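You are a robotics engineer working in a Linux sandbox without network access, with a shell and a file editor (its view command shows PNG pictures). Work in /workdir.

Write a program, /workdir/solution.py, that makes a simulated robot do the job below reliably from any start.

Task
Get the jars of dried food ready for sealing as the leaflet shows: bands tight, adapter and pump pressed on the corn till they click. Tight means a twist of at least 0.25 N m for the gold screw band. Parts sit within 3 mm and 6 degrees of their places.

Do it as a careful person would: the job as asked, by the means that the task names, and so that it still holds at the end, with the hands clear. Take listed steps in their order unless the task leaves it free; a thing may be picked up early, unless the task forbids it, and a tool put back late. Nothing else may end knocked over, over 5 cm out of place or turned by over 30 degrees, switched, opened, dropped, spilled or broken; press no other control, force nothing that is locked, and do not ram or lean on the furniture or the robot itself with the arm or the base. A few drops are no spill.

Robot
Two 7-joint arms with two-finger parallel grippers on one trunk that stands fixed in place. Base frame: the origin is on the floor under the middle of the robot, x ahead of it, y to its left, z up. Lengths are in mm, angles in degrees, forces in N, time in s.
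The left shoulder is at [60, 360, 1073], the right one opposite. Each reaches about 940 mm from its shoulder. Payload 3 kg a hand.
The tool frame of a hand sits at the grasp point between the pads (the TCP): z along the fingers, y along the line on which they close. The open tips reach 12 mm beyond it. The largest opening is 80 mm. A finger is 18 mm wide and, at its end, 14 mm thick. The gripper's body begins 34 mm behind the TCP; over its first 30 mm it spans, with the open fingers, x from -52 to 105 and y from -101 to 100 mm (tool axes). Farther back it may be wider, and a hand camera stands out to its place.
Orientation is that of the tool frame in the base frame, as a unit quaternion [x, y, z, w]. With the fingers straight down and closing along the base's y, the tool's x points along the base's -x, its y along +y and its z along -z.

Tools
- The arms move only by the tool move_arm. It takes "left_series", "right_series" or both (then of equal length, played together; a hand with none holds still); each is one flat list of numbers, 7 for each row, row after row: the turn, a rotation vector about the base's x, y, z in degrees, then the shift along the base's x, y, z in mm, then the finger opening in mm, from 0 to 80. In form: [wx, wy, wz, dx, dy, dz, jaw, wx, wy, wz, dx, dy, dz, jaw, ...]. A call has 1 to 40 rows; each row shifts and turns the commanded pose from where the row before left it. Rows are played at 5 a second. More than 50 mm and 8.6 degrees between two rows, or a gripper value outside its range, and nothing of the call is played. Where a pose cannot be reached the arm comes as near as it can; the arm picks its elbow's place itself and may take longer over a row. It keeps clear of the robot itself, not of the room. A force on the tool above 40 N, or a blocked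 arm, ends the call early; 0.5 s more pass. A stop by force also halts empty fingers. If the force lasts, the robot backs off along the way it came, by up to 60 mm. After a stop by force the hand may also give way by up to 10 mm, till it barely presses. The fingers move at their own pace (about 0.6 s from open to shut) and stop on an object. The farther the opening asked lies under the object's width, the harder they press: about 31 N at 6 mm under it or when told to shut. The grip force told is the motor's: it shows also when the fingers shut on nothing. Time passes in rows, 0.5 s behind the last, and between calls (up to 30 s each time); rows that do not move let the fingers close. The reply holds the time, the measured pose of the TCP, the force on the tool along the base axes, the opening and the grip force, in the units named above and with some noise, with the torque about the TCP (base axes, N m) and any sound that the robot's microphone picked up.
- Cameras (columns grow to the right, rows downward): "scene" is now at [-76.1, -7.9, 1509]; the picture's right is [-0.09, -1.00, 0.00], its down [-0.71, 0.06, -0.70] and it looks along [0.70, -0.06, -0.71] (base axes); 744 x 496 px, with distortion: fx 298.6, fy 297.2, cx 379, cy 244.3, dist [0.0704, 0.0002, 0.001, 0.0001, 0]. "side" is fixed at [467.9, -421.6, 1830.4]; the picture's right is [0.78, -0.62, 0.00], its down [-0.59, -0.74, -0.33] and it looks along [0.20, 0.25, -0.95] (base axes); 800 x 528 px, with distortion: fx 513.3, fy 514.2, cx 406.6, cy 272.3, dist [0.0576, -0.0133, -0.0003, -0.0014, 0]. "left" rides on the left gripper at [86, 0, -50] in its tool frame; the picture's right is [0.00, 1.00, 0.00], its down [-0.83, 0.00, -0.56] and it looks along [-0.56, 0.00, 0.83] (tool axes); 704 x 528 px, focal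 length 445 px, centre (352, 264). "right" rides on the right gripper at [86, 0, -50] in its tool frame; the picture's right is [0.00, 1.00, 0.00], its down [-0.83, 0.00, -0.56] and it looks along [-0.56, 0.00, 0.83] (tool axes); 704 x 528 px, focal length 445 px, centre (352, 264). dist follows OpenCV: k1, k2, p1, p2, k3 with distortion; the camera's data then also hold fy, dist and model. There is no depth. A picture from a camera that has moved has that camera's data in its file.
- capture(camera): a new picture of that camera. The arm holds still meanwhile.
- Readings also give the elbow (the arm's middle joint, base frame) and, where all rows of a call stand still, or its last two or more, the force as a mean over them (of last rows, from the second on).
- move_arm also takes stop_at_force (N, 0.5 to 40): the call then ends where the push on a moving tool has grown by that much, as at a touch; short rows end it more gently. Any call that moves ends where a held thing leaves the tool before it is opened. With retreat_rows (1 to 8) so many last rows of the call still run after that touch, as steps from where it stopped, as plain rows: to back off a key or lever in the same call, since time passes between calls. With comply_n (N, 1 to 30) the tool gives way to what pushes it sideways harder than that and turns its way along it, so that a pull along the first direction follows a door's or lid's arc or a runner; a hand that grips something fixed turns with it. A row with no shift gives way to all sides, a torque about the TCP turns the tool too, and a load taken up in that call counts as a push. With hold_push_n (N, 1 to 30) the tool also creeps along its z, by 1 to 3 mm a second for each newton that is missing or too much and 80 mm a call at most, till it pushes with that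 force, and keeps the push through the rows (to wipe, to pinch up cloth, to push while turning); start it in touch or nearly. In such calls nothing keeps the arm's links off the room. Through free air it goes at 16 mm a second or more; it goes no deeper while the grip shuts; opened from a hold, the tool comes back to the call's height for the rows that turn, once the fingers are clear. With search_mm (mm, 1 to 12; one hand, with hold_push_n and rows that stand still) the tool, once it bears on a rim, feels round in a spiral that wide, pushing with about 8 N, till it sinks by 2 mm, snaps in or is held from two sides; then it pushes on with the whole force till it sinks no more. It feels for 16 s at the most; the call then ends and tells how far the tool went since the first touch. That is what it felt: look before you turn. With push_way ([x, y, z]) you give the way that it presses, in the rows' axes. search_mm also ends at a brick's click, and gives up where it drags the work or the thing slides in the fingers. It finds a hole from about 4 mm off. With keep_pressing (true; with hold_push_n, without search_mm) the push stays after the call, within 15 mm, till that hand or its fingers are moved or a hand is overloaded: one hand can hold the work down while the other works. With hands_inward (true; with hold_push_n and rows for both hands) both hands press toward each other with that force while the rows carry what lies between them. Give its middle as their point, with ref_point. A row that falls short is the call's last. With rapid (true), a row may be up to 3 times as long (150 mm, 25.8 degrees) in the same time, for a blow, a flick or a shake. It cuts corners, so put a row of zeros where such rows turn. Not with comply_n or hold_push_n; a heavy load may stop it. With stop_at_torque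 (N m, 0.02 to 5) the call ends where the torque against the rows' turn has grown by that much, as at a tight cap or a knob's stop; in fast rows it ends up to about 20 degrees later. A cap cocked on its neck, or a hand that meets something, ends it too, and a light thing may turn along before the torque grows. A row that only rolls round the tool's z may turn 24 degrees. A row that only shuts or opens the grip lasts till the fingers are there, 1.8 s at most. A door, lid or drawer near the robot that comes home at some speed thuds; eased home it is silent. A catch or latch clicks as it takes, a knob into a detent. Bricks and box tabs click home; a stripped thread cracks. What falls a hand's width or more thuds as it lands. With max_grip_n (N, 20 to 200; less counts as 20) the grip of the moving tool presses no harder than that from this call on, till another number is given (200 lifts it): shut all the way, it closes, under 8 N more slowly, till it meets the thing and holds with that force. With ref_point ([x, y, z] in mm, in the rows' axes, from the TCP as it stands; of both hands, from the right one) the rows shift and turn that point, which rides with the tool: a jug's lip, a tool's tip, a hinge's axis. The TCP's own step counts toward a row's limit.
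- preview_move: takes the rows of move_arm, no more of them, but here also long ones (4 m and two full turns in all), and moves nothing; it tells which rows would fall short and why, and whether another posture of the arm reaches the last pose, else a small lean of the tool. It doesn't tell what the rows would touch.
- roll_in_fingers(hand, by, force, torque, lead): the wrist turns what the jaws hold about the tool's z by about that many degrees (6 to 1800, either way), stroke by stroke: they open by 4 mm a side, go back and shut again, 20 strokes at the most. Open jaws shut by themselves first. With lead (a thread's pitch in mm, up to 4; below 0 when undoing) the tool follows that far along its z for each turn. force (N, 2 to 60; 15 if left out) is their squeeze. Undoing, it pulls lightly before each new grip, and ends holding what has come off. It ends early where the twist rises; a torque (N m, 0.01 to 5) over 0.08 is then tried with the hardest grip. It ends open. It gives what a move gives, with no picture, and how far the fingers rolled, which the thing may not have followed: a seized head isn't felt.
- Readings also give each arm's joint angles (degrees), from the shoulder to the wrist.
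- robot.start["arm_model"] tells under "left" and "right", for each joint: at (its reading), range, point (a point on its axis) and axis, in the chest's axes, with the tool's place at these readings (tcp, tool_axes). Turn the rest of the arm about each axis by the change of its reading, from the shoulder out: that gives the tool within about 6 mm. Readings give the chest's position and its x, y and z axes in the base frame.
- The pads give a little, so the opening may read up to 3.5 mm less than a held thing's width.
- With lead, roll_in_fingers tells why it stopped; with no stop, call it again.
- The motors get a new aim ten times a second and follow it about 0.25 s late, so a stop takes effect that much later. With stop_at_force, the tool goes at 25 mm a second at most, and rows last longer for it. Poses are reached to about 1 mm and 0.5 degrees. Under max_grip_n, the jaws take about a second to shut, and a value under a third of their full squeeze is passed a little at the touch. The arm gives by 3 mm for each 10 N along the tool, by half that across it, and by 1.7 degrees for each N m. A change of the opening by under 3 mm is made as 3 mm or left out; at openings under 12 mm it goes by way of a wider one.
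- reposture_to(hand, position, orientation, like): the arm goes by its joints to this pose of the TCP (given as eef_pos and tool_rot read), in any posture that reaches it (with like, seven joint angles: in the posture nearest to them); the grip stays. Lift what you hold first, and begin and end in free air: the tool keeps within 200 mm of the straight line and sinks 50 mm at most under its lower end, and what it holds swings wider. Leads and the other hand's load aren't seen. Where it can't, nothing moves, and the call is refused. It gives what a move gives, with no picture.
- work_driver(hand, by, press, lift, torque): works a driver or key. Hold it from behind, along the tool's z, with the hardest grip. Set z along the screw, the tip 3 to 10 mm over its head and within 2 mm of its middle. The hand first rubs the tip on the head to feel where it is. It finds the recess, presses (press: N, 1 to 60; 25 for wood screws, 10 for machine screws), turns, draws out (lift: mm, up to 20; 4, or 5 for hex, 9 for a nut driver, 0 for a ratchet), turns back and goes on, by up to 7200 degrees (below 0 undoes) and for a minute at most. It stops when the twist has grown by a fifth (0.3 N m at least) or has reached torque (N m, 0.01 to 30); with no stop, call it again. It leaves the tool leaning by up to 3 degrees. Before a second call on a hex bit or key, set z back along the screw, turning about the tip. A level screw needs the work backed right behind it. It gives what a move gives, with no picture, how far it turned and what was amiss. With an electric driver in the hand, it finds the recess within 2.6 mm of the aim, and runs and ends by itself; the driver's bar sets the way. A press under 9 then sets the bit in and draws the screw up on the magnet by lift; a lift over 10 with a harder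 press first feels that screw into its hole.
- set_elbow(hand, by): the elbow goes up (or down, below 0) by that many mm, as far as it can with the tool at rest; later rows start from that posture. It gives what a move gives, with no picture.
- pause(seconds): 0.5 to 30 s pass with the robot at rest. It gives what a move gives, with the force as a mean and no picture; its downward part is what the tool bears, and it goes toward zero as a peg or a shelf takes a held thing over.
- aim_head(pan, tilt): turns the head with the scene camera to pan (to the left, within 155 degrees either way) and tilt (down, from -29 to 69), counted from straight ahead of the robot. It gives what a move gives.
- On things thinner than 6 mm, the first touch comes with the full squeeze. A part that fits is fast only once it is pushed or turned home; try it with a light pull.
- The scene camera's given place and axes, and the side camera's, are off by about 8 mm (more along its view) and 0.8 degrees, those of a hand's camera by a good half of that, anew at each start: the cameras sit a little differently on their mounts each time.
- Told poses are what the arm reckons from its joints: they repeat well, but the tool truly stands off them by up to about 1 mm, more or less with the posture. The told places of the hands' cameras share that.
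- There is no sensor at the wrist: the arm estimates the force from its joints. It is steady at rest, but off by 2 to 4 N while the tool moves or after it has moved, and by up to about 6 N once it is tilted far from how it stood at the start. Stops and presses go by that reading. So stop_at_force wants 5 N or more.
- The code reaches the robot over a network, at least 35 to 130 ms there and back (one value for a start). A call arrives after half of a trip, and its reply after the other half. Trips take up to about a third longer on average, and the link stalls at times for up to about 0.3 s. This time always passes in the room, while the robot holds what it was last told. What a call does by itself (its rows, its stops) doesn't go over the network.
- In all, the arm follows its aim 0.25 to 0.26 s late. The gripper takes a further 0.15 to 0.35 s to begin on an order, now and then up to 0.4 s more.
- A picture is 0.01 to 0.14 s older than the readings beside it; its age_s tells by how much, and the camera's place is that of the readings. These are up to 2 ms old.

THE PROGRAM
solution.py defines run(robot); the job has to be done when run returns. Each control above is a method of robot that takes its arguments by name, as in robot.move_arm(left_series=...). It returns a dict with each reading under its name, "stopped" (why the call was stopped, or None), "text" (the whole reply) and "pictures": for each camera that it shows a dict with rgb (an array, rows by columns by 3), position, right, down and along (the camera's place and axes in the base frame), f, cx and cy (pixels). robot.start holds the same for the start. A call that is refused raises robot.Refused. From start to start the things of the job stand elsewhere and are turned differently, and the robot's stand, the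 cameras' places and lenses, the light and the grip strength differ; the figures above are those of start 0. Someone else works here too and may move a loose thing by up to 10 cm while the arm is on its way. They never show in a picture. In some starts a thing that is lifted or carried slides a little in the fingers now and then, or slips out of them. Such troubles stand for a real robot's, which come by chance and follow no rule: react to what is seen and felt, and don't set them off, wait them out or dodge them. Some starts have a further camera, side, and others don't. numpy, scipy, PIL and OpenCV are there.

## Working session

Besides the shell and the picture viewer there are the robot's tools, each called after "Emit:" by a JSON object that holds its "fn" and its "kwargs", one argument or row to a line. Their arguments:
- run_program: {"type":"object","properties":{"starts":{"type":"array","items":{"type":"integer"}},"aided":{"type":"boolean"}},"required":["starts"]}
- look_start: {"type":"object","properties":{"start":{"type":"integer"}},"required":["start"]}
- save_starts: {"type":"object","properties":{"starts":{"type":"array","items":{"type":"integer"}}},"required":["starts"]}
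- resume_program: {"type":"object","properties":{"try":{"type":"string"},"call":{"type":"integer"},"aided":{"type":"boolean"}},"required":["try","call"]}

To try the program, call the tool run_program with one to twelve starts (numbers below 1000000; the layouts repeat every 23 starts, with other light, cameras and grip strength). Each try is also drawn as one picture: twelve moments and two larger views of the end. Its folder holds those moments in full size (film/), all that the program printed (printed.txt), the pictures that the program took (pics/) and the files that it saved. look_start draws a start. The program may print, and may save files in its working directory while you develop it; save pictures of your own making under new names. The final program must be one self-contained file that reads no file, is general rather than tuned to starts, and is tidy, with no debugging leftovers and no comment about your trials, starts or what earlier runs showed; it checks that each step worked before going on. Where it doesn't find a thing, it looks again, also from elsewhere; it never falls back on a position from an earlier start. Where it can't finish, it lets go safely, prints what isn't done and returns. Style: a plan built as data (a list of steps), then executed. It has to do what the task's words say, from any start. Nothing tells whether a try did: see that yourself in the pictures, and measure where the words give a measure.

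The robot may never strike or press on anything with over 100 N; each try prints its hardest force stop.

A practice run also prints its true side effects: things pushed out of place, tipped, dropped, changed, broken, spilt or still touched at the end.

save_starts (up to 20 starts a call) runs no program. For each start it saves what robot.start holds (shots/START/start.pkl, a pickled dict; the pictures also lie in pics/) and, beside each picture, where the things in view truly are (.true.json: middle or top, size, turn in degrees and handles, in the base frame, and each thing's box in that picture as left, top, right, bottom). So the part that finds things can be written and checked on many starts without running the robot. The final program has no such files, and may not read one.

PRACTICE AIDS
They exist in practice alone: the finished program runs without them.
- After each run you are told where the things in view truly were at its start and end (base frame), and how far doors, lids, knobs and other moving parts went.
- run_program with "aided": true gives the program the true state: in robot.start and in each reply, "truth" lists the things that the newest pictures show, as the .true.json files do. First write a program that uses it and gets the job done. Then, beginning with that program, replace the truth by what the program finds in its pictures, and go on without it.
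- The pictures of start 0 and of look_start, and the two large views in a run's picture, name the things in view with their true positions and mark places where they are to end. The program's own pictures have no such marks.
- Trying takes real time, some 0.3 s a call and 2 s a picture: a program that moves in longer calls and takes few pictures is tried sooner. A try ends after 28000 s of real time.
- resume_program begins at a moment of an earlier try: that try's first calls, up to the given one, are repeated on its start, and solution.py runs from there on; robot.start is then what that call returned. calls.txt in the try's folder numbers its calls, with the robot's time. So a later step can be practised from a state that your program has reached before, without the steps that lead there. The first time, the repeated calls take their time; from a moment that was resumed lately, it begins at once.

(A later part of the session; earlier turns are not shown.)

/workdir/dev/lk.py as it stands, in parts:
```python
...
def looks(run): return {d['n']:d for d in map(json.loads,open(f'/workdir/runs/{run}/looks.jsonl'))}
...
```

```bash
cd /workdir && awk '/== screw a band on the peas/,/== screw a band on the (carrots|beets)/' runs/087_start41/log.txt | cut -c1-220 | head -90; cat dev/ev.py
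```

```text
== screw a band on the peas (call 232)
   grasp 17 ('right', array([ 744.4, -474.1,  752.9]), 'lean 0 roll 24')
 #233 473s r move13 [ 744.1 -473.   824.8] F [1 2 1] Tz -0.11 w 80.1 j3 7 ey -425 
 #234 LOOK right
   sight band [ 745.7 -473.4  751.3] tilt 0.0@-64 e0.82 c1.00 err [ 0.7  1.6 -1.7] moved [ 1.4  0.7 -1.6]
 #235 477s r move17 stop_at_force=8 [ 746.  -473.8  756.3] F [ 2 -1  5] Tz -0.08 w 80.1 j3 7 ey -430 
 #236 478s r move2 max_grip_n=200 [ 746.1 -473.8  756.3] F [1 0 6] Tz -0.05 w 71.4 j3 7 ey -429 
 #237 480s r move2 max_grip_n=200 [ 746.1 -473.8  756.3] F [1 0 6] Tz -0.06 w 71.4 j3 7 ey -429 
 #238 484s r move19 [650.3  -8.9 932. ] F [0 0 2] Tz -0.08 w 71.4 j3 15 ey -265 
 #239 LOOK right
   load [0.  0.1 4.1] pitch -0.8 band [650.2  -8.9 927.4] tilt 0.9@43 e0.83 c0.37 err [ 1.2  1.1 -0.6]
   sight lid [638.7 -24.2 857.2] tilt 0.0@63 e0.84 c0.95 err [0.7 0.8 0.2] moved [ 0.4  0.2 -0. ]
   sight lid [638.7 -24.2 857.2] tilt 0.0@63 e0.84 c0.95 err [0.7 0.8 0.2] moved [ 0.4  0.2 -0. ]
 #240 486s r move4 [638.5 -24.2 877.8] F [1 0 1] Tz 0.03 w 71.4 j3 14 ey -267 
 #241 487s r move3 stop_at_force=6 [639.2 -24.1 870.4] F [2 0 1] Tz -0.09 w 71.1 j3 14 ey -265 row 3 (right): TOUCH as was asked; the command
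 #242 488s r move2 [638.3 -24.1 873. ] F [0 1 0] Tz -0.08 w 71.1 j3 14 ey -268 
 #243 489s r move2 stop_at_force=6 [638.9 -24.  866.4] F [2 0 0] Tz -0.18 w 71.1 j3 14 ey -267 
 #244 LOOK right
   load [0.1 0.5 3.5] pitch 4.8 band [638.5 -23.7 862.4] tilt 5.9@-128 e0.73 c0.22 err [0.5 1.3 0.4]
 #245 490s r move2 stop_at_force=8 [639.7 -22.4 866.7] F [1 0 1] Tz 0.08 w 71.1 j3 13 ey -256 
 #246 LOOK right
   load [0.7 0.5 2.4] pitch 5.8 band [638.7 -22.7 863.8] tilt 1.0@-160 e0.73 c0.27 err [-0.3  1.3  0.8]
 #247 492s r move2 [639.6 -22.5 866.7] F [1 0 1] Tz 0.08 w 80.1 j3 13 ey -256 
 #248 493s r move4 [643.5 -17.8 930.9] F [0 0 0] Tz -0.11 w 80.1 j3 14 ey -261 
 #249 LOOK right
   band band [638.2 -24.5 856.3] tilt 0.0@73 e0.74 c0.10 err [0.2 0.5 0.3]
 #250 499s r move21 [638.7 -24.3 924.2] F [2 1 2] Tz 0.13 w 80.1 j3 41 ey -327 
 #251 502s r move15 stop_at_force=8 [638.1 -24.7 861.9] F [0 0 1] Tz -0.06 w 80.1 j3 38 ey -321 
 #252 504s r move2 max_grip_n=200 [638.2 -24.7 861.8] F [0 0 1] Tz -0.04 w 70.8 j3 38 ey -321 
 #253 505s r move2 max_grip_n=200 [638.2 -24.7 861.8] F [0 0 1] Tz -0.03 w 70.8 j3 38 ey -321 
 #254 514s r move40 hold_push_n=8 stop_at_torque=0.75 [638. -24. 857.] F [ 1 -1  8] Tz 0.08 w 70.8 j3 -10 ey -209 
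 #255 514s r move1 [638.1 -24.  857. ] F [0 0 6] Tz 0.04 w 70.8 j3 -10 ey -209 
 #256 515s r move1 [638.1 -24.  857.1] F [1 1 2] Tz 0.07 w 70.8 j3 -10 ey -210 
 #257 517s r move2 [638.1 -24.  857.1] F [1 1 2] Tz 0.07 w 80.1 j3 -10 ey -210 
 #258 518s r move4 [637.5 -24.4 921.7] F [1 0 2] Tz -0.19 w 80.1 j3 -11 ey -224 
   twist ('r', 270, 8) 0.06
 #259 LOOK right
   band band [637.9 -24.1 851.5] tilt 0.0@69 e0.79 c0.10 err [-0.1 -0.1 -0.5]
 #260 522s r move15 [638.5 -24.1 920.6] F [2 1 1] Tz 0.06 w 80.1 j3 9 ey -261 
 #261 526s r move15 stop_at_force=8 [638.  -23.7 855.8] F [1 0 2] Tz 0.13 w 80.1 j3 8 ey -252 
 #262 528s r move2 max_grip_n=200 [638.1 -24.1 856. ] F [0 1 0] Tz 0.11 w 71.7 j3 8 ey -252 
 #263 528s r move2 max_grip_n=200 [638.1 -24.1 856. ] F [0 1 0] Tz 0.12 w 71.7 j3 8 ey -252 
 #264 532s r move16 hold_push_n=24 stop_at_torque=0.75 [638.9 -24.3 853.2] F [-6  4 24] Tz 0.42 w 71.7 j3 3 ey -241 
 #265 533s r move2 [639.  -24.3 853.3] F [-5  4 18] Tz 0.24 w 71.7 j3 3 ey -240 
 #266 534s r move3 [638.  -24.9 853.5] F [2 2 4] Tz 0.19 w 71.7 j3 3 ey -240 
 #267 535s r move1 [638.1 -24.9 853.5] F [0 2 4] Tz 0.19 w 71.7 j3 3 ey -240 
 #268 536s r move2 [638.2 -24.7 852.3] F [1 2 1] Tz 0.12 w 80.1 j3 3 ey -240 
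 #269 538s r move4 [638.8 -24.6 916.1] F [2 1 2] Tz 0.02 w 80.1 j3 3 ey -251 
   twist ('r', 30, 24, 6) 0.30
 #270 539s r move4 [638.  -24.  922.1] F [0 0 1] Tz -0.13 w 80.1 j3 9 ey -261 
 #271 543s r move15 stop_at_force=8 [638.2 -24.4 855.6] F [1 1 3] Tz 0.09 w 80.1 j3 8 ey -251 
 #272 544s r move2 max_grip_n=200 [638.4 -24.6 855.6] F [1 0 3] Tz 0.06 w 70.8 j3 8 ey -251 
 #273 545s r move2 max_grip_n=200 [638.4 -24.6 855.6] F [1 1 3] Tz 0.05 w 70.8 j3 8 ey -251 
 #274 549s r move16 hold_push_n=24 stop_at_torque=0.75 [639.4 -24.2 853.6] F [-6  5 24] Tz 0.22 w 70.8 j3 3 ey -239 
 #275 550s r move2 [639.3 -24.2 853.6] F [-3  3 16] Tz -0.01 w 70.8 j3 2 ey -239 
 #276 551s r move3 [638.  -24.4 853.5] F [2 0 5] Tz -0.11 w 70.8 j3 2 ey -239 
 #277 553s r move2 [637.3 -24.4 852.2] F [1 1 1] Tz -0.08 w 80.1 j3 3 ey -239 
 #278 554s r move4 [637.1 -25.  917.3] F [2 0 0] Tz -0.08 w 80.1 j3 3 ey -251 
   twist ('r', 30, 24, 7) 0.23
 #279 555s r move4 [637.9 -24.2 920.2] F [1 0 2] Tz -0.03 w 80.1 j3 8 ey -260 
 #280 559s r move15 stop_at_force=8 [638.1 -24.2 856. ] F [1 1 1] Tz -0.12 w 80.1 j3 7 ey -250 
 #281 561s r move2 max_grip_n=200 [637.8 -23.9 856.1] F [1 1 1] Tz -0.13 w 71.1 j3 7 ey -250 
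 #282 562s r move2 max_grip_n=200 [637.8 -23.9 856.1] F [1 1 1] Tz -0.12 w 71.1 j3 7 ey -250 
 #283 566s r move16 hold_push_n=24 stop_at_torque=0.75 [640.5 -23.9 853. ] F [-5  5 24] Tz 0.53 w 70.5 j3 2 ey -238 
 #284 566s r move2 [640.4 -23.8 853. ] F [-1  5 17] Tz 0.33 w 70.5 j3 2 ey -238 
 #285 568s r move3 [638.9 -24.8 853.1] F [2 1 6] Tz 0.14 w 70.5 j3 2 ey -237 
 #286 569s r move2 [638.4 -24.3 852.9] F [1 1 5] Tz 0.10 w 79.8 j3 2 ey -237 
 #287 570s r move4 [637.7 -24.1 915.5] F [1 0 1] Tz -0.11 w 80.1 j3 2 ey -249 
   twist ('r', 30, 24, 8) 0.54
 #288 572s r move2 [637.6 -24.1 915.6] F [1 0 1] Tz -0.10 w 56.1 j3 2 ey -248 
 #289 573s r move6 [637.5 -24.2 881. ] F [1 0 1] Tz -0.17 w 56.1 j3 10 ey -259 
 #290 575s r move3 stop_at_force=8 [637.8 -24.2 872.7] F [1 1 1] Tz -0.08 w 56.1 j3 10 ey -257 row 3 (right): TOUCH as was asked; the command
 #291 576s r move2 [637.3 -24.5 936.1] F [1 0 1] Tz -0.08 w 56.1 j3 11 ey -267 
== screw a band on the carrots (call 291)
"""end state of aided runs, from the last truth seen of each stack"""
import sys,glob,json,numpy as np
for run in sorted(sum([glob.glob(f'/workdir/runs/{p}*') for p in sys.argv[1:]],[])):
    R={}
    for d in map(json.loads,open(run+'/looks.jsonl')):
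        for j in d['truth']:
            if 'dried' in j['name']:
                for a in d['truth']:
                    e=np.subtract(a['centre'],j['centre'])
                    if a is not j and np.hypot(*e[:2])<20 and 0<e[2]<60: R[a['name'].split()[-1][:3],j['name'][13:]]=np.hypot(*e[:2])
    log=open(run+'/log.txt').read().splitlines()
    print(run.split('/')[-1],*[k+' '+','.join('%.1f'%v for (q,f),v in R.items() if q==k) for k in ('abs','lid')],'T',*[('|' if ', 8) ' in l and '24,' not in l else l.split()[-1]) for l in log if 'twist (' in l])
```

```bash
cd /workdir && ls runs/087_start136 runs/087_start136/film | head -40; python - <<'E'
import json,numpy as np
for d in map(json.loads,open('/workdir/runs/087_start136/looks.jsonl')):
    if 235<d['n']<340:
        print(d['n'],d['arm'],[(t['name'].split()[-1],t['centre'],t.get('tilt')) for t in d['truth'] if 'lid' in t['name'] and (abs(t['centre'][0]-620)<60 and -100<t['centre'][1]<100)])
E
sed -n 1,400p runs/087_start136/calls.txt | sed -n 262,284p | cut -c1-260
```

```text
runs/087_start136:
calls.txt
film
film.png
log.txt
looks.jsonl
pics
printed.txt
solution.py
steps.jsonl

runs/087_start136/film:
00_0s.png
01_46s.png
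02_108s.png
03_163s.png
04_234s.png
05_330s.png
06_407s.png
07_576s.png
08_802s.png
09_993s.png
10_1167s.png
11_1334s.png
238 right [('lid', [603.0, -64.0, 857.0], 0)]
240 right [('lid', [603.0, -64.0, 857.0], 0)]
245 right [('lid', [603.0, -64.0, 857.0], 0)]
248 right [('lid', [603.0, -64.0, 857.0], 0)]
251 right [('lid', [603.0, -64.0, 857.0], 0)]
261 right [('lid', [603.0, -64.0, 857.0], 0)]
285 right [('lid', [663.0, 64.0, 748.0], 5)]
290 right [('lid', [663.0, 64.0, 748.0], 5)]
293 right [('lid', [663.0, 64.0, 748.0], 5)]
296 right [('lid', [663.0, 64.0, 748.0], 5)]
306 right [('lid', [663.0, 64.0, 748.0], 5)]
321 right [('lid', [663.0, 64.0, 748.0], 5)]
326 right [('lid', [663.0, 64.0, 748.0], 5)]
329 left [('lid', [663.0, 64.0, 748.0], 5)]
331 left [('lid', [663.0, 64.0, 748.0], 5)]
333 left [('lid', [663.0, 64.0, 748.0], 5)]
335 left [('lid', [663.0, 64.0, 748.0], 5)]
338 right [('lid', [663.0, 64.0, 748.0], 5)]
262 525.4 s move_arm
263 529.0 s move_arm
264 530.9 s move_arm
265 531.8 s move_arm
266 535.7 s move_arm
267 536.7 s move_arm
268 538.0 s move_arm
269 539.4 s move_arm
270 540.7 s move_arm
271 542.1 s move_arm
272 545.7 s move_arm
273 547.6 s move_arm
274 548.5 s move_arm
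275 552.3 s move_arm
276 553.3 s move_arm
277 554.4 s move_arm
278 556.2 s move_arm
279 557.6 s move_arm
280 559.0 s move_arm
281 560.5 s move_arm
282 561.9 s move_arm
283 562.9 s move_arm
284 570.3 s move_arm
```

```bash
cd /workdir && cat dev/p1.py
```

```text
"""Gets four jars of dried food ready for sealing, in the order of the leaflet.

Lengths are in mm, angles in degrees and forces in N, all in the robot's base frame.
"""
from collections import Counter
from contextlib import suppress
from dataclasses import dataclass, field, replace
from itertools import dropwhile, product

import cv2
import numpy as np
from scipy.optimize import least_squares
from scipy.spatial.transform import Rotation

UP = np.array([0.0, 0.0, 1.0])
FLAT = np.eye(3)[:2]

# ---------------------------------------------------------------------------------------------
# The parts
# ---------------------------------------------------------------------------------------------

TABLE = 740.0           # height of the table's top
TRAY = 4.4              # a tray's floor over the table
TRAY_RIM = 11.0
TRAY_HALF = (166.0, 155.0)
LID_STAND = 12.0        # a lid's stand over the tray
PUMP_STAND = 4.0        # the foot of the upright pump over the tray, in its stand or beside it
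BOARD = 19.0            # the holder's board over the table
THREAD = 4.8            # how far a band goes down as it is screwed on
COCKED = (18.0, 21.5)   # the tilts of a band that hangs on the lid's edge
RING_PITCH = 114.6
RING_CORNERS = {"peas": (-1, 1), "corn": (-1, -1), "carrots": (1, 1), "beets": (1, -1)}
FOODS = tuple(RING_CORNERS)
PARTS = Counter(FOODS, absorber=4, lid=4, band=3, adapter=1, pump=1)

# How high each part's foot ends over the board.
LEVELS = {**dict.fromkeys(FOODS, 0.0), "absorber": 68.0, "lid": 96.7, "band": 84.0,
          "adapter": 80.2, "pump": 121.2}

# Colour classes: ranges of hue and saturation in the plane (log R/G, log B/G).
COLOURS = {
    "wood": (-62, -44, 0.27, 0.66),
    "gold": (-105, -63, 0.20, 1.30),
    "teal": (152, 200, 0.16, 0.50),
    "peas": (-128, -93, 0.35, 2.00),
    "corn": (-92, -64, 0.40, 2.00),
    "carrots": (-50, -15, 0.35, 2.00),
    "beets": (-5, 45, 0.15, 2.00),
    "peas ring": (-140, -108, 0.45, 2.00),
    "corn ring": (-104, -69, 0.50, 3.00),
    "carrots ring": (-62, -35, 0.60, 3.00),
    "beets ring": (22, 60, 0.40, 2.00),
}
WOOD_CHROMA = np.array([0.26, -0.36], np.float32)
SEEN = 0.62             # how well a thing's edges have to match a picture


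@dataclass(frozen=True)
class Shape:
    """A round part, as circles (radius, height, ...) about its axis.

    A slope is that of the surface's normal: 90 along the axis, 0 straight out.
    """
    hull: tuple         # (radius, height): their convex hull is the outline
    rims: tuple         # (radius, height, slope): edges on the surface
    patches: tuple      # (radius, height, slope, colour): what it looks like
    beside: tuple       # (radius, height, colour): where that colour has to end
    height: float
    crisp: float        # the share of its edges that a good picture shows

    @property
    def radius(self):
        return max(radius for radius, _ in self.hull)


def jar_shape(food):
    return Shape(hull=((36.6, 5), (36.6, 71), (34.8, 80), (34.2, 91), (32.3, 97.3)),
                 rims=((32.3, 97.3, 90), (29.6, 98, 90), (30.5, 64, 90),
                       (36.8, 25, 0), (36.8, 50, 0)),
                 patches=tuple((r, 66, 90, c) for r in (8, 17, 25) for c in (food, "grainy")),
                 beside=((48, 66, food), (52, 66, "grainy")), height=98, crisp=0.7)


def ring_shape(food):
    colour = food + " ring"
    return Shape(hull=((43.7, 0), (43.7, 18.5)), rims=((43.7, 18.5, 90),),
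                 patches=((41.5, 18.5, 90, colour),),
                 beside=((57, 10, colour),), height=18.5, crisp=0.9)


SHAPES = {
    "absorber": Shape(hull=((18, 1.5), (18, 14.5), (16.6, 16)),
                      rims=((18, 5, 0), (18, 11, 0)),
                      patches=((5, 16, 90, "bright"), (13, 16, 90, "bright")),
                      beside=((23, 9, "bright"),), height=16, crisp=0.85),
    "lid": Shape(hull=((33.9, 0.8), (33.5, 3)), rims=((29.6, 3, 90), (26.6, 1.8, 90)),
                 patches=tuple((r, 3, 90, "gold") for r in (6, 15, 24, 31)),
                 beside=((41, 3, "gold"),), height=3, crisp=0.9),
    "band": Shape(hull=((36.2, 0.5), (36, 14.5), (34.8, 17)), rims=((28.5, 17, 90),),
                  patches=((32, 17, 90, "gold"),),
                  beside=((8, 9, "gold"), (48, 9, "gold")), height=17, crisp=0.95),
    "adapter": Shape(hull=((42.8, 1), (42.7, 18), (39.7, 25)),
                     rims=((5.5, 49.5, 90), (16.15, 51, 90)),
                     patches=((11, 51, 90, "teal"), (26, 30, 90, "teal"), (36, 26, 90, "teal")),
                     beside=((56, 14, "teal"),), height=51, crisp=0.85),
    "stand": Shape(hull=((26.6, 0), (26.6, 19)), rims=((17.2, 19, 90), (26.6, 19, 90)),
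                   patches=((22, 19, 90, "teal"),),
                   beside=((38, 10, "teal"),), height=19, crisp=0.85),
    "lid stand": Shape(hull=((18, 0), (18, LID_STAND)), rims=(), patches=(), beside=(),
                       height=LID_STAND, crisp=1),
    "pump": Shape(hull=((11, 10), (20, 22), (20.2, 41), (20.2, 76.5), (20, 97), (17, 100)),
                  rims=((20.2, 41, 0), (20.2, 76.5, 0), (8, 100.5, 90), (17, 100, 90)),
                  patches=((20, 30, 0, "white"), (20, 48, 0, "teal"), (20, 69, 0, "teal"),
                           (20, 88, 0, "white"), (13, 100, 90, "white"), (3, 100, 90, "teal")),
                  beside=((31, 58, "teal"),), height=100, crisp=0.75),
    **{food: jar_shape(food) for food in FOODS},
    **{food + " ring": ring_shape(food) for food in FOODS},
}


@dataclass(eq=False)
class Thing:
    """A part and its pose: the middle of its foot, and the axis from there to its top."""
    kind: str
    foot: np.ndarray
    axis: np.ndarray = field(default_factory=UP.copy)
    edges: float = 0.0      # how well its edges matched the picture: about 1 at best
    colour: float = 0.0     # how well its colours did

    @property
    def shape(self):
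        return SHAPES[self.kind]

    @property
    def middle(self):
        return self.at(self.shape.height / 2)

    @property
    def top(self):
        return self.at(self.shape.height)

    @property
    def tilt(self):
        return float(np.degrees(np.arccos(min(self.axis[2], 1))))

    @property
    def score(self):
        return 2 * self.edges + self.colour

    def at(self, height):
        return self.foot + height * self.axis

    def over(self, point, rise=0.0):
        """The same thing with its foot over a point, and higher by rise."""
        return replace(self, foot=at_height(point, self.foot[2] + rise))

    def overlaps(self, other):
        """Whether the two claim the same place, as seen from above."""
        if {self.kind, other.kind} == {"pump", "stand"}:
            return False
        mine, theirs = (np.linspace(t.at(0.2 * t.shape.height), t.at(0.85 * t.shape.height), 5)
                        for t in (self, other))
        gap = np.linalg.norm((mine[:, None] - theirs)[..., :2], axis=-1).min()
        return gap < 0.75 * (self.shape.radius + other.shape.radius)

    def skin(self):
        """Points on its surface, for keeping clear of it."""
        circles = list(self.shape.hull) + [rim[:2] for rim in self.shape.rims]
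        for (r0, h0), (r1, h1) in zip(self.shape.hull, self.shape.hull[1:]):
            circles += [(max(r0, r1), h) for h in np.arange(h0 + 12, h1, 12)]
        circles += [(r / 2, h) for r, h in (self.shape.hull[0], self.shape.hull[-1])]
        rounds = [self.at(h) + r * spokes(self.axis, 20) for r, h in circles]
        return np.concatenate(rounds + [[self.foot]])


# ---------------------------------------------------------------------------------------------
# Geometry
# ---------------------------------------------------------------------------------------------

def unit(v):
    return v / np.maximum(np.linalg.norm(v, axis=-1, keepdims=True), 1e-9)


def turn(rotation_vector):
    return Rotation.from_rotvec(rotation_vector, degrees=True).as_matrix()


def turn_between(before, after):
    return Rotation.from_matrix(after @ before.T).as_rotvec(degrees=True)


def heading(degrees):
    angle = np.radians(degrees)
    return np.stack([np.cos(angle), np.sin(angle), 0 * angle], -1)


def bearing(v):
    return float(np.degrees(np.arctan2(v[1], v[0])))


def wrap(degrees):
    return (degrees + 180) % 360 - 180


def apart(a, b):
    """The distance of two points as seen from above."""
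    return float(np.hypot(a[0] - b[0], a[1] - b[1]))


def at_height(point, z):
    return np.array([point[0], point[1], z], float)


def spokes(axis, count):
    """Unit vectors evenly spread round an axis."""
    first = unit(np.cross([0, 1, 0] if abs(axis[2]) > 0.7 else UP, axis))
    flat = heading(np.arange(count) * 360 / count)
    return flat[:, :1] * first + flat[:, 1:2] * np.cross(axis, first)


def grid(xs, ys, z):
    x, y = np.meshgrid(xs, ys, indexing="ij")
    return np.stack([x, y, np.full(x.shape, float(z))], -1)


@dataclass(frozen=True, eq=False)
class Pose:
    """A place and an orientation of the tool."""
    position: np.ndarray
    rotation: np.ndarray

    def shifted(self, by):
        return Pose(self.position + by, self.rotation)

    def backed(self, by):
        """The pose drawn back along the fingers."""
        return self.shifted(-by * self.rotation[:, 2])

    def raised_to(self, z):
        return Pose(at_height(self.position, max(z, self.position[2])), self.rotation)

    def turned(self, rotation_vector, pivot):
        change = turn(rotation_vector)
        return Pose(pivot + change @ (self.position - pivot), change @ self.rotation)

    def to_base(self, points):
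        return self.position + points @ self.rotation.T

    def to_tool(self, points):
        return (points - self.position) @ self.rotation

    def holding(self, thing):
        """The thing in the tool's frame."""
        return replace(thing, foot=self.to_tool(thing.foot), axis=thing.axis @ self.rotation)

    def carrying(self, load):
        """The load in the base frame."""
        return replace(load, foot=self.to_base(load.foot), axis=self.rotation @ load.axis)


@dataclass(frozen=True, eq=False)
class Slab:
    """A rectangle on the table: a tray or the holder's board. middle is level with its edge."""
    middle: np.ndarray
    yaw: float
    half: tuple = (118.0, 115.0)

    def point(self, x, y):
        return self.middle + x * heading(self.yaw) + y * heading(self.yaw + 90)

    def distance(self, points):
        """How far these points lie outside of it, as seen from above."""
        return (abs((points - self.middle) @ turn(self.yaw * UP))[..., :2] - self.half).max(-1)

    def skin(self, inset=0.0):
        corners = [self.point(x * (self.half[0] - inset), y * (self.half[1] - inset))
                   for x, y in ((1, 1), (-1, 1), (-1, -1), (1, -1), (1, 1))]
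        return np.concatenate([np.linspace(a, b, 80) for a, b in zip(corners, corners[1:])])


def ring_of(holder, food):
    return Thing(food + " ring", holder.point(*np.multiply(RING_CORNERS[food], RING_PITCH / 2)))


# ---------------------------------------------------------------------------------------------
# Seeing
# ---------------------------------------------------------------------------------------------

def chroma(rgb):
    logs = np.log(cv2.GaussianBlur(rgb.astype(np.float32), (0, 0), 0.9) + 6)
    return logs[..., [0, 2]] - logs[..., [1]]


def colour_cast(pictures):
    """The colour of the light as a camera shows it, judged by the wood in its pictures."""
    tones = np.concatenate([chroma(rgb)[(rgb.max(-1) < 245) & (rgb.max(-1) > 70)][::7]
                            for rgb in (picture["rgb"] for picture in pictures)])
    wood = np.array([0.34, -0.48])
    for reach in (0.2, 0.12, 0.1):
        near = np.linalg.norm(tones - wood, axis=1) < reach
        if near.any():
            wood = np.median(tones[near], axis=0)
    return (wood - WOOD_CHROMA).astype(np.float32)


class View:
    """A hand camera's picture. mount corrects the camera's told place: a shift and a turn."""

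    def __init__(self, picture, mount, cast):
        self.picture = picture
        self.rgb = np.asarray(picture["rgb"])
        self.focal = picture["f"]
        self.centre = np.array([picture["cx"], picture["cy"]])
        self.cast = cast
        self.remount(mount)
        lab = cv2.cvtColor(self.rgb.astype(np.float32) / 255, cv2.COLOR_RGB2Lab)
        self.lab = cv2.GaussianBlur(lab, (0, 0), 0.8)
        self.slopes = [cv2.Sobel(self.lab, -1, *order, scale=1 / 8) for order in ((1, 0), (0, 1))]
        tone = chroma(self.rgb) - cast
        self.hue = np.degrees(np.arctan2(tone[..., 1], tone[..., 0]))
        self.saturation = np.linalg.norm(tone, axis=-1)
        self.clear = np.pad(np.ones(np.array(self.hue.shape) - 6, np.float32), 3)
        self.masks = {}

    def remount(self, mount):
        told = np.array([self.picture[key] for key in ("right", "down", "along")])
        self.place = np.asarray(self.picture["position"]) + mount[:3] @ told
        self.axes = turn(mount[3:]) @ told

    def project(self, points):
        local = (points - self.place) @ self.axes.T
        return local[..., :2] / np.maximum(local[..., 2:], 1.0) * self.focal + self.centre

    def without(self, clouds):
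        """The clear part of the picture, less what lies behind these clouds of points."""
        clear = self.clear.copy()
        for points in clouds:
            pixels = np.clip(self.project(points), -3000, 3000).astype(np.int32)
            cv2.fillConvexPoly(clear, cv2.convexHull(pixels), 0)
            cv2.polylines(clear, [cv2.convexHull(pixels)], True, 0, 7)
        return clear

    def hide(self, *clouds):
        self.clear = self.without(clouds)

    def mask(self, colour):
        if colour not in self.masks:
            self.masks[colour] = self.classify(colour).astype(np.float32)
        return self.masks[colour]

    def classify(self, colour):
        light = self.lab[..., 0]
        if colour == "grainy":
            along, across = (slope[..., 0] / (light + 15) for slope in self.slopes)
            xx, yy, xy = (cv2.GaussianBlur(m, (0, 0), 4)
                          for m in (along * along, across * across, along * across))
            return xx + yy - np.hypot(xx - yy, 2 * xy) > 0.0004
        if colour == "bright":
            around = cv2.blur(cv2.blur(light, (111, 111)), (111, 111))
            return self.mask("white") * (light > np.minimum(1.08 * around, 98))
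        if colour == "white":
            warm = (abs(wrap(self.hue + 60)) < 70) & (self.saturation < 0.17)
            return ((warm | (self.saturation < 0.11)) & (light > 25)) | (self.rgb.min(-1) > 232)
        low, high, pale, deep = COLOURS[colour]
        return (((self.hue - low) % 360 < high - low)
                & (self.saturation > pale) & (self.saturation < deep))


def sample(image, pixels):
    """The image's values at any array of pixel positions; zero outside of it."""
    flat = np.clip(pixels.reshape(-1, 2), -9, 9999).astype(np.float32)
    table = np.resize(flat, (len(flat) // 512 + 1, 512, 2))
    values = cv2.remap(image, table, None, cv2.INTER_LINEAR).reshape(-1, *image.shape[2:])
    return values[:len(flat)].reshape(pixels.shape[:-1] + image.shape[2:])


def facing(view, points, out, axis, slope):
    normal = out * np.cos(np.radians(slope)) + axis * np.sin(np.radians(slope))
    return (unit(view.place - points) * normal).sum(-1)


def colour_match(view, shape, feet, axis):
    """How well the colours fit a part at each of these places: 1 at best."""
    out = spokes(axis, 16)
    feet = feet[..., None, :]
    counts = {}
    for radius, height, slope, colour in shape.patches:
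        points = feet + radius * out + height * axis
        pixels = view.project(points)
        faces = facing(view, points, out, axis, slope) > 0.25
        shown = faces * sample(view.clear, pixels)
        count = np.sum([shown * sample(view.mask(colour), pixels), shown, faces], -1)
        counts[colour] = counts.get(colour, 0) + count
    match = np.min([hits / np.maximum(shown, 0.6 * due + 1)
                    for hits, shown, due in counts.values()], axis=0)
    spill = 0
    for radius, height, colour in shape.beside:
        pixels = view.project(feet + radius * out + height * axis)
        shown = sample(view.clear, pixels)
        share = (shown * sample(view.mask(colour), pixels)).sum(-1) / (shown.sum(-1) + 1)
        spill = np.maximum(spill, share)
    return match * (1 - spill ** 2)


def outline(view, thing, count=90):
    """Points on the edges that a thing should show, and their normals in the picture."""
    out = spokes(thing.axis, 72)
    cloud = np.concatenate([thing.at(h) + r * out for r, h in thing.shape.hull])
    pixels = view.project(cloud)
    order = cv2.convexHull(pixels.astype(np.float32), returnPoints=False)[:, 0]
    order = np.append(order, order[0])
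    sides = np.diff(pixels[order], axis=0)
    run = np.append(0, np.cumsum(np.linalg.norm(sides, axis=1) + 1e-6))
    marks = (np.arange(count) + 0.5) * run[-1] / count
    points = [np.stack([np.interp(marks, run, c) for c in cloud[order].T], -1)]
    tangents = [sides[np.searchsorted(run, marks) - 1]]
    for radius, height, slope in thing.shape.rims:
        rim = thing.at(height) + radius * out
        faces = facing(view, rim, out, thing.axis, slope) > 0.2
        pixels = view.project(rim)
        points.append(rim[faces])
        tangents.append((np.roll(pixels, -1, 0) - np.roll(pixels, 1, 0))[faces])
    return np.concatenate(points), unit(np.concatenate(tangents))[:, ::-1] * [1, -1]


def edge_strength(view, pixels, normals):
    """How strongly the picture changes along the normals, and not across them."""
    du, dv = (sample(slope, pixels) for slope in view.slopes)
    along = np.linalg.norm(du * normals[..., :1] + dv * normals[..., 1:], axis=-1)
    across = np.linalg.norm(du * normals[..., 1:] - dv * normals[..., :1], axis=-1)
    return np.maximum(along - 1.5 * across, 0) * (sample(view.clear, pixels) > 0.99)


def match_edges(view, thing, reach):
    """Pairs the outline with edges about reach pixels off: points, normals, pixels, share."""
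    points, normals = outline(view, thing)
    pixels = view.project(points)
    offsets = np.arange(-2 * reach, 2 * reach + 0.1, 0.25)
    strength = edge_strength(view, pixels[:, None] + offsets[:, None] * normals[:, None],
                             normals[:, None])
    strength = cv2.GaussianBlur(strength, (7, 1), 1.5)
    peak = np.zeros(strength.shape, bool)
    peak[:, 1:-1] = (strength[:, 1:-1] > strength[:, :-2]) & (strength[:, 1:-1] >= strength[:, 2:])
    merit = peak * (strength > 0.6) * np.sqrt(strength) * np.exp(-0.5 * (offsets / reach) ** 2)
    found = merit.max(1) > 0
    offset = offsets[merit.argmax(1)]
    shown = max((sample(view.clear, pixels) > 0.99).sum(), 0.5 * len(points))
    share = (found & (abs(offset) < 1.3)).sum() / shown / thing.shape.crisp
    return points[found], normals[found], (pixels + offset[:, None] * normals)[found], share


def slide_to_edges(view, thing, reach, ways=FLAT):
    """The thing, shifted along the given ways to where its outline meets most edges."""
    points, normals = outline(view, thing, 60)
    steps = np.linspace(-reach, reach, 2 * min(int(reach / 0.7), 12) + 1)
    shifts = np.array(list(product(steps, repeat=len(ways)))) @ ways
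    strength = edge_strength(view, view.project(points + shifts[:, None]), normals)
    return replace(thing, foot=thing.foot + shifts[(strength / (strength + 2)).sum(1).argmax()])


def fit(view, thing, doubt=(30, 30, 0, 0, 0, 10), axes=np.eye(3)):
    """Fits a thing's outline to a picture. doubt: about its place along and turn about the axes."""
    doubt = np.maximum(doubt, 0.01)
    guess, pivot = thing, thing.middle

    def moved(points, change):
        return pivot + axes @ change[:3] + (points - pivot) @ turn(axes @ change[3:]).T

    change = np.zeros(6)
    for reach in (3, 2, 1.5, 1):
        points, normals, pixels, _ = match_edges(view, thing, reach)
        first = pivot + (points - pivot - axes @ change[:3]) @ turn(axes @ change[3:])
        now = view.project(points)
        rows = np.stack([((view.project(moved(first, change + step)) - now) * normals).sum(1) * 100
                         for step in np.eye(6) / 100], 1)
        misses, step = ((pixels - now) * normals).sum(1), np.zeros(6)
        for _ in range(5):
            weighted = rows.T * 0.3 / (1 + ((misses - rows @ step) / (0.5 * reach)) ** 2)
            step = np.linalg.solve(weighted @ rows + np.diag(doubt ** -2),
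                                   weighted @ misses - change / doubt ** 2)
        change = change + step
        thing = replace(guess, foot=moved(guess.foot, change),
                        axis=turn(axes @ change[3:]) @ guess.axis)
    return replace(thing, edges=match_edges(view, thing, 1)[3],
                   colour=float(colour_match(view, thing.shape, thing.foot, thing.axis)))


def sharpest(things):
    return max(things, key=lambda thing: thing.edges)


def sight(view, thing, reach=10):
    """The thing as a picture shows it, within reach of where it should be; None if it does not."""
    guesses = [slide_to_edges(view, thing, reach)]
    best = sharpest(fit(view, guess) for guess in [thing] + guesses)
    if thing.kind == "pump":
        guesses.append(slide_to_edges(view, thing, reach, view.axes[:2]))
    if best.edges < SEEN or thing.foot[2] < TABLE + BOARD or thing.kind == "pump":
        askew = sharpest(fit(view, guess, (30, 30, 5, 5, 5, 10)) for guess in guesses)
        best = askew if askew.edges > best.edges + 0.15 else best
    if thing.kind in ("lid", "absorber") and best.edges + best.colour < 1.05:
        return None
    return best if best.edges >= SEEN else None


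def sight_collar(view, place):
    """A band or the adapter on a jar, whether it is home, rests higher or is cocked; else None."""
    level = [fit(view, slide_to_edges(view, place.over(place.foot, THREAD * step), 5))
             for step in range(4)]
    tilted = [Thing(place.kind, place.at(2 * THREAD), turn(tilt * way) @ UP)
              for tilt, way in product(COCKED, spokes(UP, 16))]
    cocked = [fit(view, slide_to_edges(view, part, 5), (30, 30, 0, 3, 3, 10)) for part in tilted]
    best = sharpest(level + cocked)
    return best if best.edges >= SEEN else None


def end_match(view, pump):
    """How well the picture shows the pump's two ends, which tell the way it points."""
    points, normals = outline(view, pump)
    ends = abs((points - pump.foot) @ pump.axis - 58) > 38
    strength = edge_strength(view, view.project(points[ends]), normals[ends])
    return (strength / (strength + 2)).mean()


def right_way_round(views, thing):
    """A lying pump looks much the same from either end: this tries both."""
    if thing.kind != "pump" or thing.axis[2] > 0.5:
        return thing
    return max(thing, replace(thing, foot=thing.at(117), axis=-thing.axis), key=lambda pump: sum(
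        end_match(view, fit(view, slide_to_edges(view, pump, 3))) for view in views))


def resting_poses(kind):
    """The ways a part may rest: the height of its middle over the floor, and its axis."""
    shape = SHAPES[kind]
    rises = {"lid": (0, LID_STAND), "pump": (PUMP_STAND,)}.get(kind, (0,))
    poses = [(shape.height / 2 + rise, UP) for rise in rises]
    if kind == "pump":
        poses += [(shape.radius, heading(angle)) for angle in range(0, 360, 15)]
    return poses


def find(view, kind, floors, most=8):
    """What looks like this kind of part and rests on one of these floor points."""
    shape = SHAPES[kind]
    guesses = []
    for height, axis in resting_poses(kind):
        middles = floors + height * UP
        middles = middles[(sample(view.clear, view.project(middles)) > 0)
                          & (unit(view.place - middles)[:, 2] > 0.3)]
        feet = middles - axis * shape.height / 2
        if kind == "pump":
            feet = feet[sample(view.mask("teal"), view.project(feet + 58 * axis))
                        + abs(axis[2]) > 0]
        match = colour_match(view, shape, feet, axis) if len(feet) else np.zeros(1)
        for _ in range(most):
            best = match.argmax()
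            if match[best] < 0.4:
                break
            gaps = np.linalg.norm(feet - feet[best], axis=1)
            level_with_it = (gaps < 0.6 * shape.radius) & (match > match[best] - 0.04)
            guesses.append(Thing(kind, feet[level_with_it].mean(0), axis, colour=match[best]))
            match[gaps < 1.3 * shape.radius] = 0
    guesses = sorted(guesses, key=lambda guess: -guess.colour)[:2 * most]
    things = [fit(view, slide_to_edges(view, guess, 8)) for guess in guesses]
    return [thing for thing in things if thing.edges > 0.7 and thing.colour > 0.45]


def find_parts(views, kinds, floors):
    """The parts that these pictures show. Of two in one place, the one seen more often counts."""
    sightings = [[thing for kind in kinds for thing in find(view, kind, floors)] for view in views]

    def support(thing):
        return thing.score + sum(
            max([other.score - 1.5 for other in seen if other.kind == thing.kind
                 and np.linalg.norm(other.foot - thing.foot) < 4], default=0)
            for seen in sightings)

    kept = []
    for thing in sorted(sum(sightings, []), key=support, reverse=True):
        if not any(thing.overlaps(other) for other in kept):
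            kept.append(right_way_round(views, thing))
    return kept


def find_holder(view):
    """Where the colours of the holder's four rings match best, and how well: 1 at best."""
    step = 4
    feet = grid(np.arange(400, 1050, step), np.arange(-500, 450, step), TABLE + BOARD)
    maps = {food: colour_match(view, SHAPES[food + " ring"], feet, UP).astype(np.float32)
            for food in FOODS}
    found = []
    for yaw in range(0, 360, 2):
        match = 0
        for food in FOODS:
            x, y, _ = ring_of(Slab(np.zeros(3), yaw), food).foot / step
            match = match + cv2.warpAffine(maps[food], np.array([[1, 0, -y], [0, 1, -x]]),
                                           feet.shape[1::-1]) / len(FOODS)
        match = cv2.GaussianBlur(match, (0, 0), 0.6)
        found.append((Slab(feet.reshape(-1, 3)[match.argmax()], yaw), float(match.max())))
    return max(found, key=lambda entry: entry[1])


def rings_in(view, holder, reach, rise):
    """The rings that a picture shows well, each fitted by itself."""
    rings = {food: fit(view, slide_to_edges(view, ring_of(holder, food), reach),
                       (30, 30, rise, 0, 0, 0)) for food in FOODS}
    return {food: ring for food, ring in rings.items() if ring.edges > 0.5 and ring.colour > 0.4}


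def holder_under(rings):
    """The holder's pose that goes with two or more of its rings."""
    seen = np.array([complex(*ring.foot[:2]) for ring in rings.values()])
    model = np.array([complex(*RING_CORNERS[food]) for food in rings]) * RING_PITCH / 2
    yaw = np.angle(np.vdot(model - model.mean(), seen))
    middle = (seen - model * np.exp(1j * yaw)).mean()
    return Slab(np.array([middle.real, middle.imag, TABLE + BOARD]), np.degrees(yaw))


def calibrate(views, holder):
    """The camera's mount and the holder's pose that explain the rings in all these pictures."""
    def unpack(values):
        return values[:6], Slab(holder.middle + [*values[6:8], 0], holder.yaw + values[8])

    def misses(values, pairs):
        mount, board = unpack(values)
        errors = [mount / [5, 5, 8, 0.6, 0.6, 0.6]]
        for view, food, offsets, normals, pixels in pairs:
            view.remount(mount)
            seen = view.project(ring_of(board, food).foot + offsets)
            errors.append(((seen - pixels) * normals).sum(1))
        return np.concatenate(errors)

    values = np.zeros(9)
    for reach, rise in ((20, 8), (6, 2), (2, 0.5)):
        mount, board = unpack(values)
        pairs = []
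        for view in views:
            view.remount(mount)
            for food, ring in rings_in(view, board, reach, rise).items():
                points, normals, pixels, _ = match_edges(view, ring, 1)
                top = points[:, 2] > ring.middle[2]
                pairs.append((view, food, points[top] - ring.foot, normals[top], pixels[top]))
        result = least_squares(misses, values, args=(pairs,), loss="soft_l1", f_scale=0.5)
        values = result.x
    return (*unpack(values), len(pairs), float(np.median(abs(result.fun))))


def find_tray(views, cells):
    """Where a tray's rim best parts the wood from the rest on a grid, and how well: 1 at best."""
    step = cells[1, 0, 0] - cells[0, 0, 0]
    shown = [sample(view.clear, view.project(cells)) for view in views]
    votes = [1 - 2 * sample(view.mask("wood"), view.project(cells)) for view in views]
    metal = (np.multiply(shown, votes).sum(0) / np.maximum(sum(shown), 1)).astype(np.float32)
    around = grid(*[np.arange(-250 // step, 250 // step + 1) * step] * 2, 0)
    found = []
    for yaw in range(180):
        outside = Slab(np.zeros(3), yaw, TRAY_HALF).distance(around)
        template = -np.sign(outside) * (abs(outside) < 12)
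        match = cv2.filter2D(metal, -1, template, borderType=cv2.BORDER_CONSTANT)
        tray = Slab(cells.reshape(-1, 3)[match.argmax()], yaw, TRAY_HALF)
        found.append((tray, float(match.max() / abs(template).sum())))
    return max(found, key=lambda entry: entry[1])
```

```bash
cd /workdir && python dev/ev.py 077 078 087; cat dev/dy.py | head -40; cat dev/x10.py
```

```text
077_start125 abs 0.0,1.0,0.0,1.0 lid 1.0,0.0,1.0,0.0 T | 0.30 0.57 | 0.44 | 0.41
077_start127 abs 2.0,1.0,0.0,0.0 lid 1.0,0.0,0.0,0.0 T | 0.49 | 0.40 | 0.64
077_start13 abs 0.0,0.0,0.0,0.0 lid 0.0,0.0,0.0,1.0 T | 0.52 | 0.47 | 0.41
077_start131 abs 1.0,1.4,0.0,1.0 lid 1.0,0.0,0.0,1.0 T | 0.59 | 0.46 | 0.41
077_start20 abs 1.4,1.4,1.0,0.0 lid 0.0,1.0,1.0,0.0 T | 0.79 | 0.52 | 0.51
077_start32 abs 1.0,0.0,1.0,1.0 lid 1.0,0.0,0.0,1.0 T | 0.35 0.35 0.55
077_start35 abs 1.0,1.0,1.0,0.0 lid 0.0,0.0,0.0,0.0 T | 0.39 | 0.33 0.36 | 0.63
077_start46 abs 0.0,0.0,1.0,2.0 lid 1.4,1.0,0.0,0.0 T | 0.52 | 0.60 | 0.53
077_start49 abs 0.0,1.0,1.0,1.0 lid 0.0,1.0,0.0,0.0 T | 0.38 | 0.46 | 0.48
077_start54 abs 0.0,1.0,0.0,1.4 lid 0.0,0.0,1.0,0.0 T | 0.50 | 0.34 0.58 | 0.27 0.38
078_start20 abs 0.0,1.0,1.0,1.4 lid 0.0,0.0,0.0,1.0 T | 0.23 0.23 0.52 | 0.38 | 0.48
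078_start32 abs 1.0,1.4,5.1,1.0 lid 0.0,1.0,0.0,0.0 T | 0.42 | 0.46 | 0.22 0.62
078_start46 abs 0.0,0.0,1.0,1.4 lid 1.0,1.0,0.0,0.0 T | 0.39 | 0.73 | 0.47
078_start54 abs 1.4,1.0,0.0,1.4 lid 0.0,1.0,0.0,0.0 T | 0.68 | 0.58 | 0.49
087_start136 abs 2.2,1.0,1.0,0.0 lid 0.0,0.0,0.0,1.0 T | 0.21 0.53 | 0.48 | 0.45
087_start142 abs 0.0,2.2,0.0,1.0 lid 0.0,1.0,1.0,0.0 T | 0.64 | 0.26 0.37 | 0.47
087_start31 abs 0.0,1.0,0.0,1.0 lid 0.0,1.4,0.0,0.0 T | 0.39 | 0.42 | 0.38
087_start40 abs 0.0,0.0,1.0,1.0 lid 0.0,0.0,0.0,0.0 T | 0.45 | 0.26 0.34 0.24 0.46 | 0.60
087_start41 abs 3.6,1.0,1.4,1.0 lid 0.0,0.0,0.0,0.0 T | 0.30 0.23 0.54 | 0.49 | 0.49
087_start43 abs 0.0,1.4,1.4,1.0 lid 0.0,0.0,1.0,0.0 T | 0.50 | 0.32 0.38 | 0.66
import json,sys,re,glob,numpy as np,collections
stat=collections.defaultdict(list)
for run in sorted(sum([glob.glob(f'/workdir/runs/{p}*/looks.jsonl') for p in sys.argv[1:]],[])):
    run=run[:-12]
    L=[json.loads(l) for l in open(run+'/looks.jsonl')]; S=[json.loads(l) for l in open(run+'/steps.jsonl')]
    calls={int(m.group(1)):l for l in open(run+'/log.txt') for m in [re.match(r' #(\d+) ',l)] if m}; last={}
    for d in L:
        for j in d['truth']:
            if 'dried' not in j['name']: continue
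            for a in d['truth']:
                e=np.array(a['centre'])-j['centre']; k=j['name'][13:]
                if 'absorber' in a['name'] and np.hypot(*e[:2])<20 and e[2]<40:
                    e=complex(*e[:2])*np.exp(-1j*np.radians(j['yaw'])); y=a['yaw']-j['yaw']
                    if k in last:
                        n0,e0,y0,j0=last[k]; acts=[]; mine=False
                        for n in range(n0,d['n']):
                            t=[s['title'] for s in S if s['call']<n][-1]; c=calls.get(n,'')
                            if 'absorber' in t and k in t: mine=True
                            if 'absorber' in t or not (k in t or (k=='corn' and 'pump' in t)): continue
                            w=t.split()[2]
                            m=re.search(r'hold_push_n=(\d+)',c)
                            if m: acts.append(w+'P'+m.group(1)+('S' if 'row ' in c else ''))
                            elif 'force=6' in c and 'TOUCH' in c: acts.append(w+'T')
                        key=' '.join(f'{a}' for a,c in collections.Counter(acts).items()) or 'none'
                        if not mine: stat[key].append((abs(e-e0),(y-y0+180)%360-180,(j['yaw']-j0+180)%360-180,run.split('/')[-1].replace('_start','_')+'#%d'%d['n']))
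                    last[k]=(d['n'],e,y,j['yaw'])
for k,v in sorted(stat.items()): print(k,len(v),'rms %.1f'%np.sqrt(np.mean([x[0]**2 for x in v])),'yaw>1:',sum(abs(x[1])>1 for x in v),*['%.1f,y%d,j%d:%s'%x for x in sorted(v)[::-1] if x[0]>2.2 or abs(x[1])>1][:14])

ATTEMPTS=4
OUT=open('exp.jsonl','w')
def note(food):
    T=SPY.r.capture(camera='right').get('truth') or []
    j=[t for t in T if t['name'].endswith('dried '+food)]
    if not j: return None
    j=j[0]; o=[t for t in T if 'absorber' in t['name'] and apart(t['centre'],j['centre'])<35]
    return dict(jar=j['centre'],yaw=j.get('yaw'),tilt=j.get('tilt'),ab=o[0]['centre'] if o else None,aby=o[0].get('yaw') if o else None)
def cycle(job,food,angle,force,brace,mode,up=.5,osh=.85,bsh=.85):
    arm=job.right; band=job.scene.seat(food); R=dict(mode=mode,food=food,angle=angle,force=force,brace=brace,up=up,osh=osh,bsh=bsh,ph=[])
    def rec(look=True):
        o=SPY.last; R['ph'].append(dict(F=o['right_contact_force'],T=o['right_wrist_torque'],p=o['right_eef_pos'],q=o['right_tool_rot'],t=note(food) if look else None))
    start=arm.upright(band.at(13),angle/2); arm.jaw=OPEN
    if mode: start=arm.across(band.at(13),job.scene.holder.middle-band.foot).turned(angle/2*UP,band.at(13))
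    arm.move(start.backed(HOVER)); rec(False)
    arm.grip(start,HOLDS['band'].width); rec()
    strokes=[start]*7+[start.turned(-s*angle*UP,start.position) for s in np.linspace(0,1,6+abs(angle)//10)]
    br=brace*unit(at_height(job.scene.holder.middle-band.foot,0)); out=0.11*force*unit(at_height(arm.aim.position-arm.shoulder,0))
    R.update(inward=unit(at_height(job.scene.holder.middle-band.foot,0)),out=unit(out))
    poses=[p.shifted(br*np.clip(r/6-.5,0,1)-out*min(1,r/3)) for r,p in enumerate(strokes,1)]
    R['stopped']=arm.play(poses,hold_push_n=force,push_way=[0,0,-1],stop_at_torque=MOST_TWIST); rec()
    if not R['stopped']:
        arm.play(arm.path(arm.aim,arm.aim.shifted(up*force*UP+osh*out-bsh*br),3))
    rec(False)
    arm.set_jaws(OPEN); rec()
    arm.move(arm.aim.backed(HOVER),stride=20)
    print(json.dumps(R,default=lambda x:np.asarray(x).tolist()),file=OUT,flush=True)
    b=job.find_on('band',food)
    if b: job.scene.set_stack(food,b.middle)
def experiment(job,food):
    job.run_band_down(food); rng=np.random.default_rng()
    for v in [(24,8,1),(20,6,1),(24,8,0),(24,6,1),(24,8,0)]*2: cycle(job,food,30,*v)
PLAN[9:]=[s for s in PLAN[9:17] if 'corn' not in s.title]+[Step('screw a band on the '+f,experiment,(f,)) for f in FOODS if f!='corn']
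```

```bash
cd /workdir && cat > dev/t40.py <<'E'
import sys,json,numpy as np
run,food=sys.argv[1:3]
last=None
for d in map(json.loads,open(f'/workdir/runs/{run}/looks.jsonl')):
    for j in d['truth']:
        if j['name'].endswith('dried '+food):
            for a in d['truth']:
                e=np.subtract(a['centre'],j['centre'])
                if 'absorber' in a['name'] and np.hypot(*e[:2])<20 and 0<e[2]<40:
                    s=(tuple(j['centre']),j['yaw'],tuple(e[:2]),a['yaw'])
                    if s!=last: print(d['n'],*s)
                    last=s
E
python dev/t40.py 087_start41 peas; echo; python dev/t40.py 087_start136 peas; echo;  python dev/t40.py 078_start32 carrots; echo; python dev/t40.py 087_start142 peas;  python dev/t40.py 087_start142 corn; python dev/dy.py 077 078 087
```

```text
116 (638.0, -25.0, 808.0) 156.0 (np.float64(0.0), np.float64(1.0)) -96.0
246 (638.0, -25.0, 808.0) 156.0 (np.float64(0.0), np.float64(2.0)) -96.0
259 (638.0, -24.0, 808.0) 148.0 (np.float64(-1.0), np.float64(2.0)) -104.0
293 (638.0, -26.0, 808.0) 75.0 (np.float64(3.0), np.float64(-2.0)) -178.0

107 (603.0, -64.0, 808.0) -115.0 (np.float64(-8.0), np.float64(9.0)) 38.0
116 (603.0, -64.0, 808.0) -115.0 (np.float64(0.0), np.float64(1.0)) 38.0
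202 (603.0, -64.0, 808.0) -116.0 (np.float64(0.0), np.float64(1.0)) 38.0
261 (603.0, -64.0, 808.0) -120.0 (np.float64(0.0), np.float64(0.0)) 33.0
285 (603.0, -65.0, 808.0) -174.0 (np.float64(-2.0), np.float64(1.0)) -21.0

189 (772.0, 76.0, 808.0) 171.0 (np.float64(-3.0), np.float64(7.0)) 133.0
198 (772.0, 76.0, 808.0) 171.0 (np.float64(0.0), np.float64(-1.0)) 133.0
338 (772.0, 75.0, 808.0) 172.0 (np.float64(3.0), np.float64(-4.0)) 134.0
343 (771.0, 75.0, 808.0) 172.0 (np.float64(4.0), np.float64(-4.0)) 134.0
353 (771.0, 75.0, 808.0) 170.0 (np.float64(3.0), np.float64(-4.0)) 132.0
369 (772.0, 74.0, 808.0) 146.0 (np.float64(1.0), np.float64(-5.0)) 108.0

144 (745.0, 21.0, 808.0) -50.0 (np.float64(0.0), np.float64(0.0)) -131.0
282 (744.0, 21.0, 808.0) -54.0 (np.float64(1.0), np.float64(0.0)) -135.0
297 (744.0, 19.0, 808.0) -75.0 (np.float64(0.0), np.float64(0.0)) -155.0
156 (632.0, 48.0, 808.0) -86.0 (np.float64(1.0), np.float64(-2.0)) -97.0
165 (632.0, 48.0, 808.0) -86.0 (np.float64(-1.0), np.float64(0.0)) -97.0
174 (632.0, 48.0, 808.0) -86.0 (np.float64(0.0), np.float64(-1.0)) -97.0
405 (632.0, 48.0, 808.0) -86.0 (np.float64(-1.0), np.float64(-2.0)) -97.0
adapterP20 8 rms 0.8 yaw>1: 0
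adapterP20 adapterP25 11 rms 1.0 yaw>1: 0
bandP24 58 rms 1.1 yaw>1: 0 3.8,y-1,j-73:087_41#293 2.2,y0,j-54:087_136#285
bandP8 58 rms 0.9 yaw>1: 1 1.0,y-2,j0:077_49#342
bandT 25 rms 0.6 yaw>1: 0
lidT 43 rms 0.5 yaw>1: 0
none 4617 rms 0.1 yaw>1: 0 4.2,y0,j1:078_32#338 2.2,y-1,j1:077_125#373
pumpP12 4 rms 0.0 yaw>1: 0
pumpP20 7 rms 0.7 yaw>1: 0
pumpP20 pumpP25 7 rms 0.8 yaw>1: 0
pumpT 10 rms 0.0 yaw>1: 0
pumpT pumpP12 9 rms 0.0 yaw>1: 0
pumpT pumpP20 2 rms 0.7 yaw>1: 0
pumpT pumpP20 pumpP25 2 rms 1.0 yaw>1: 0
```

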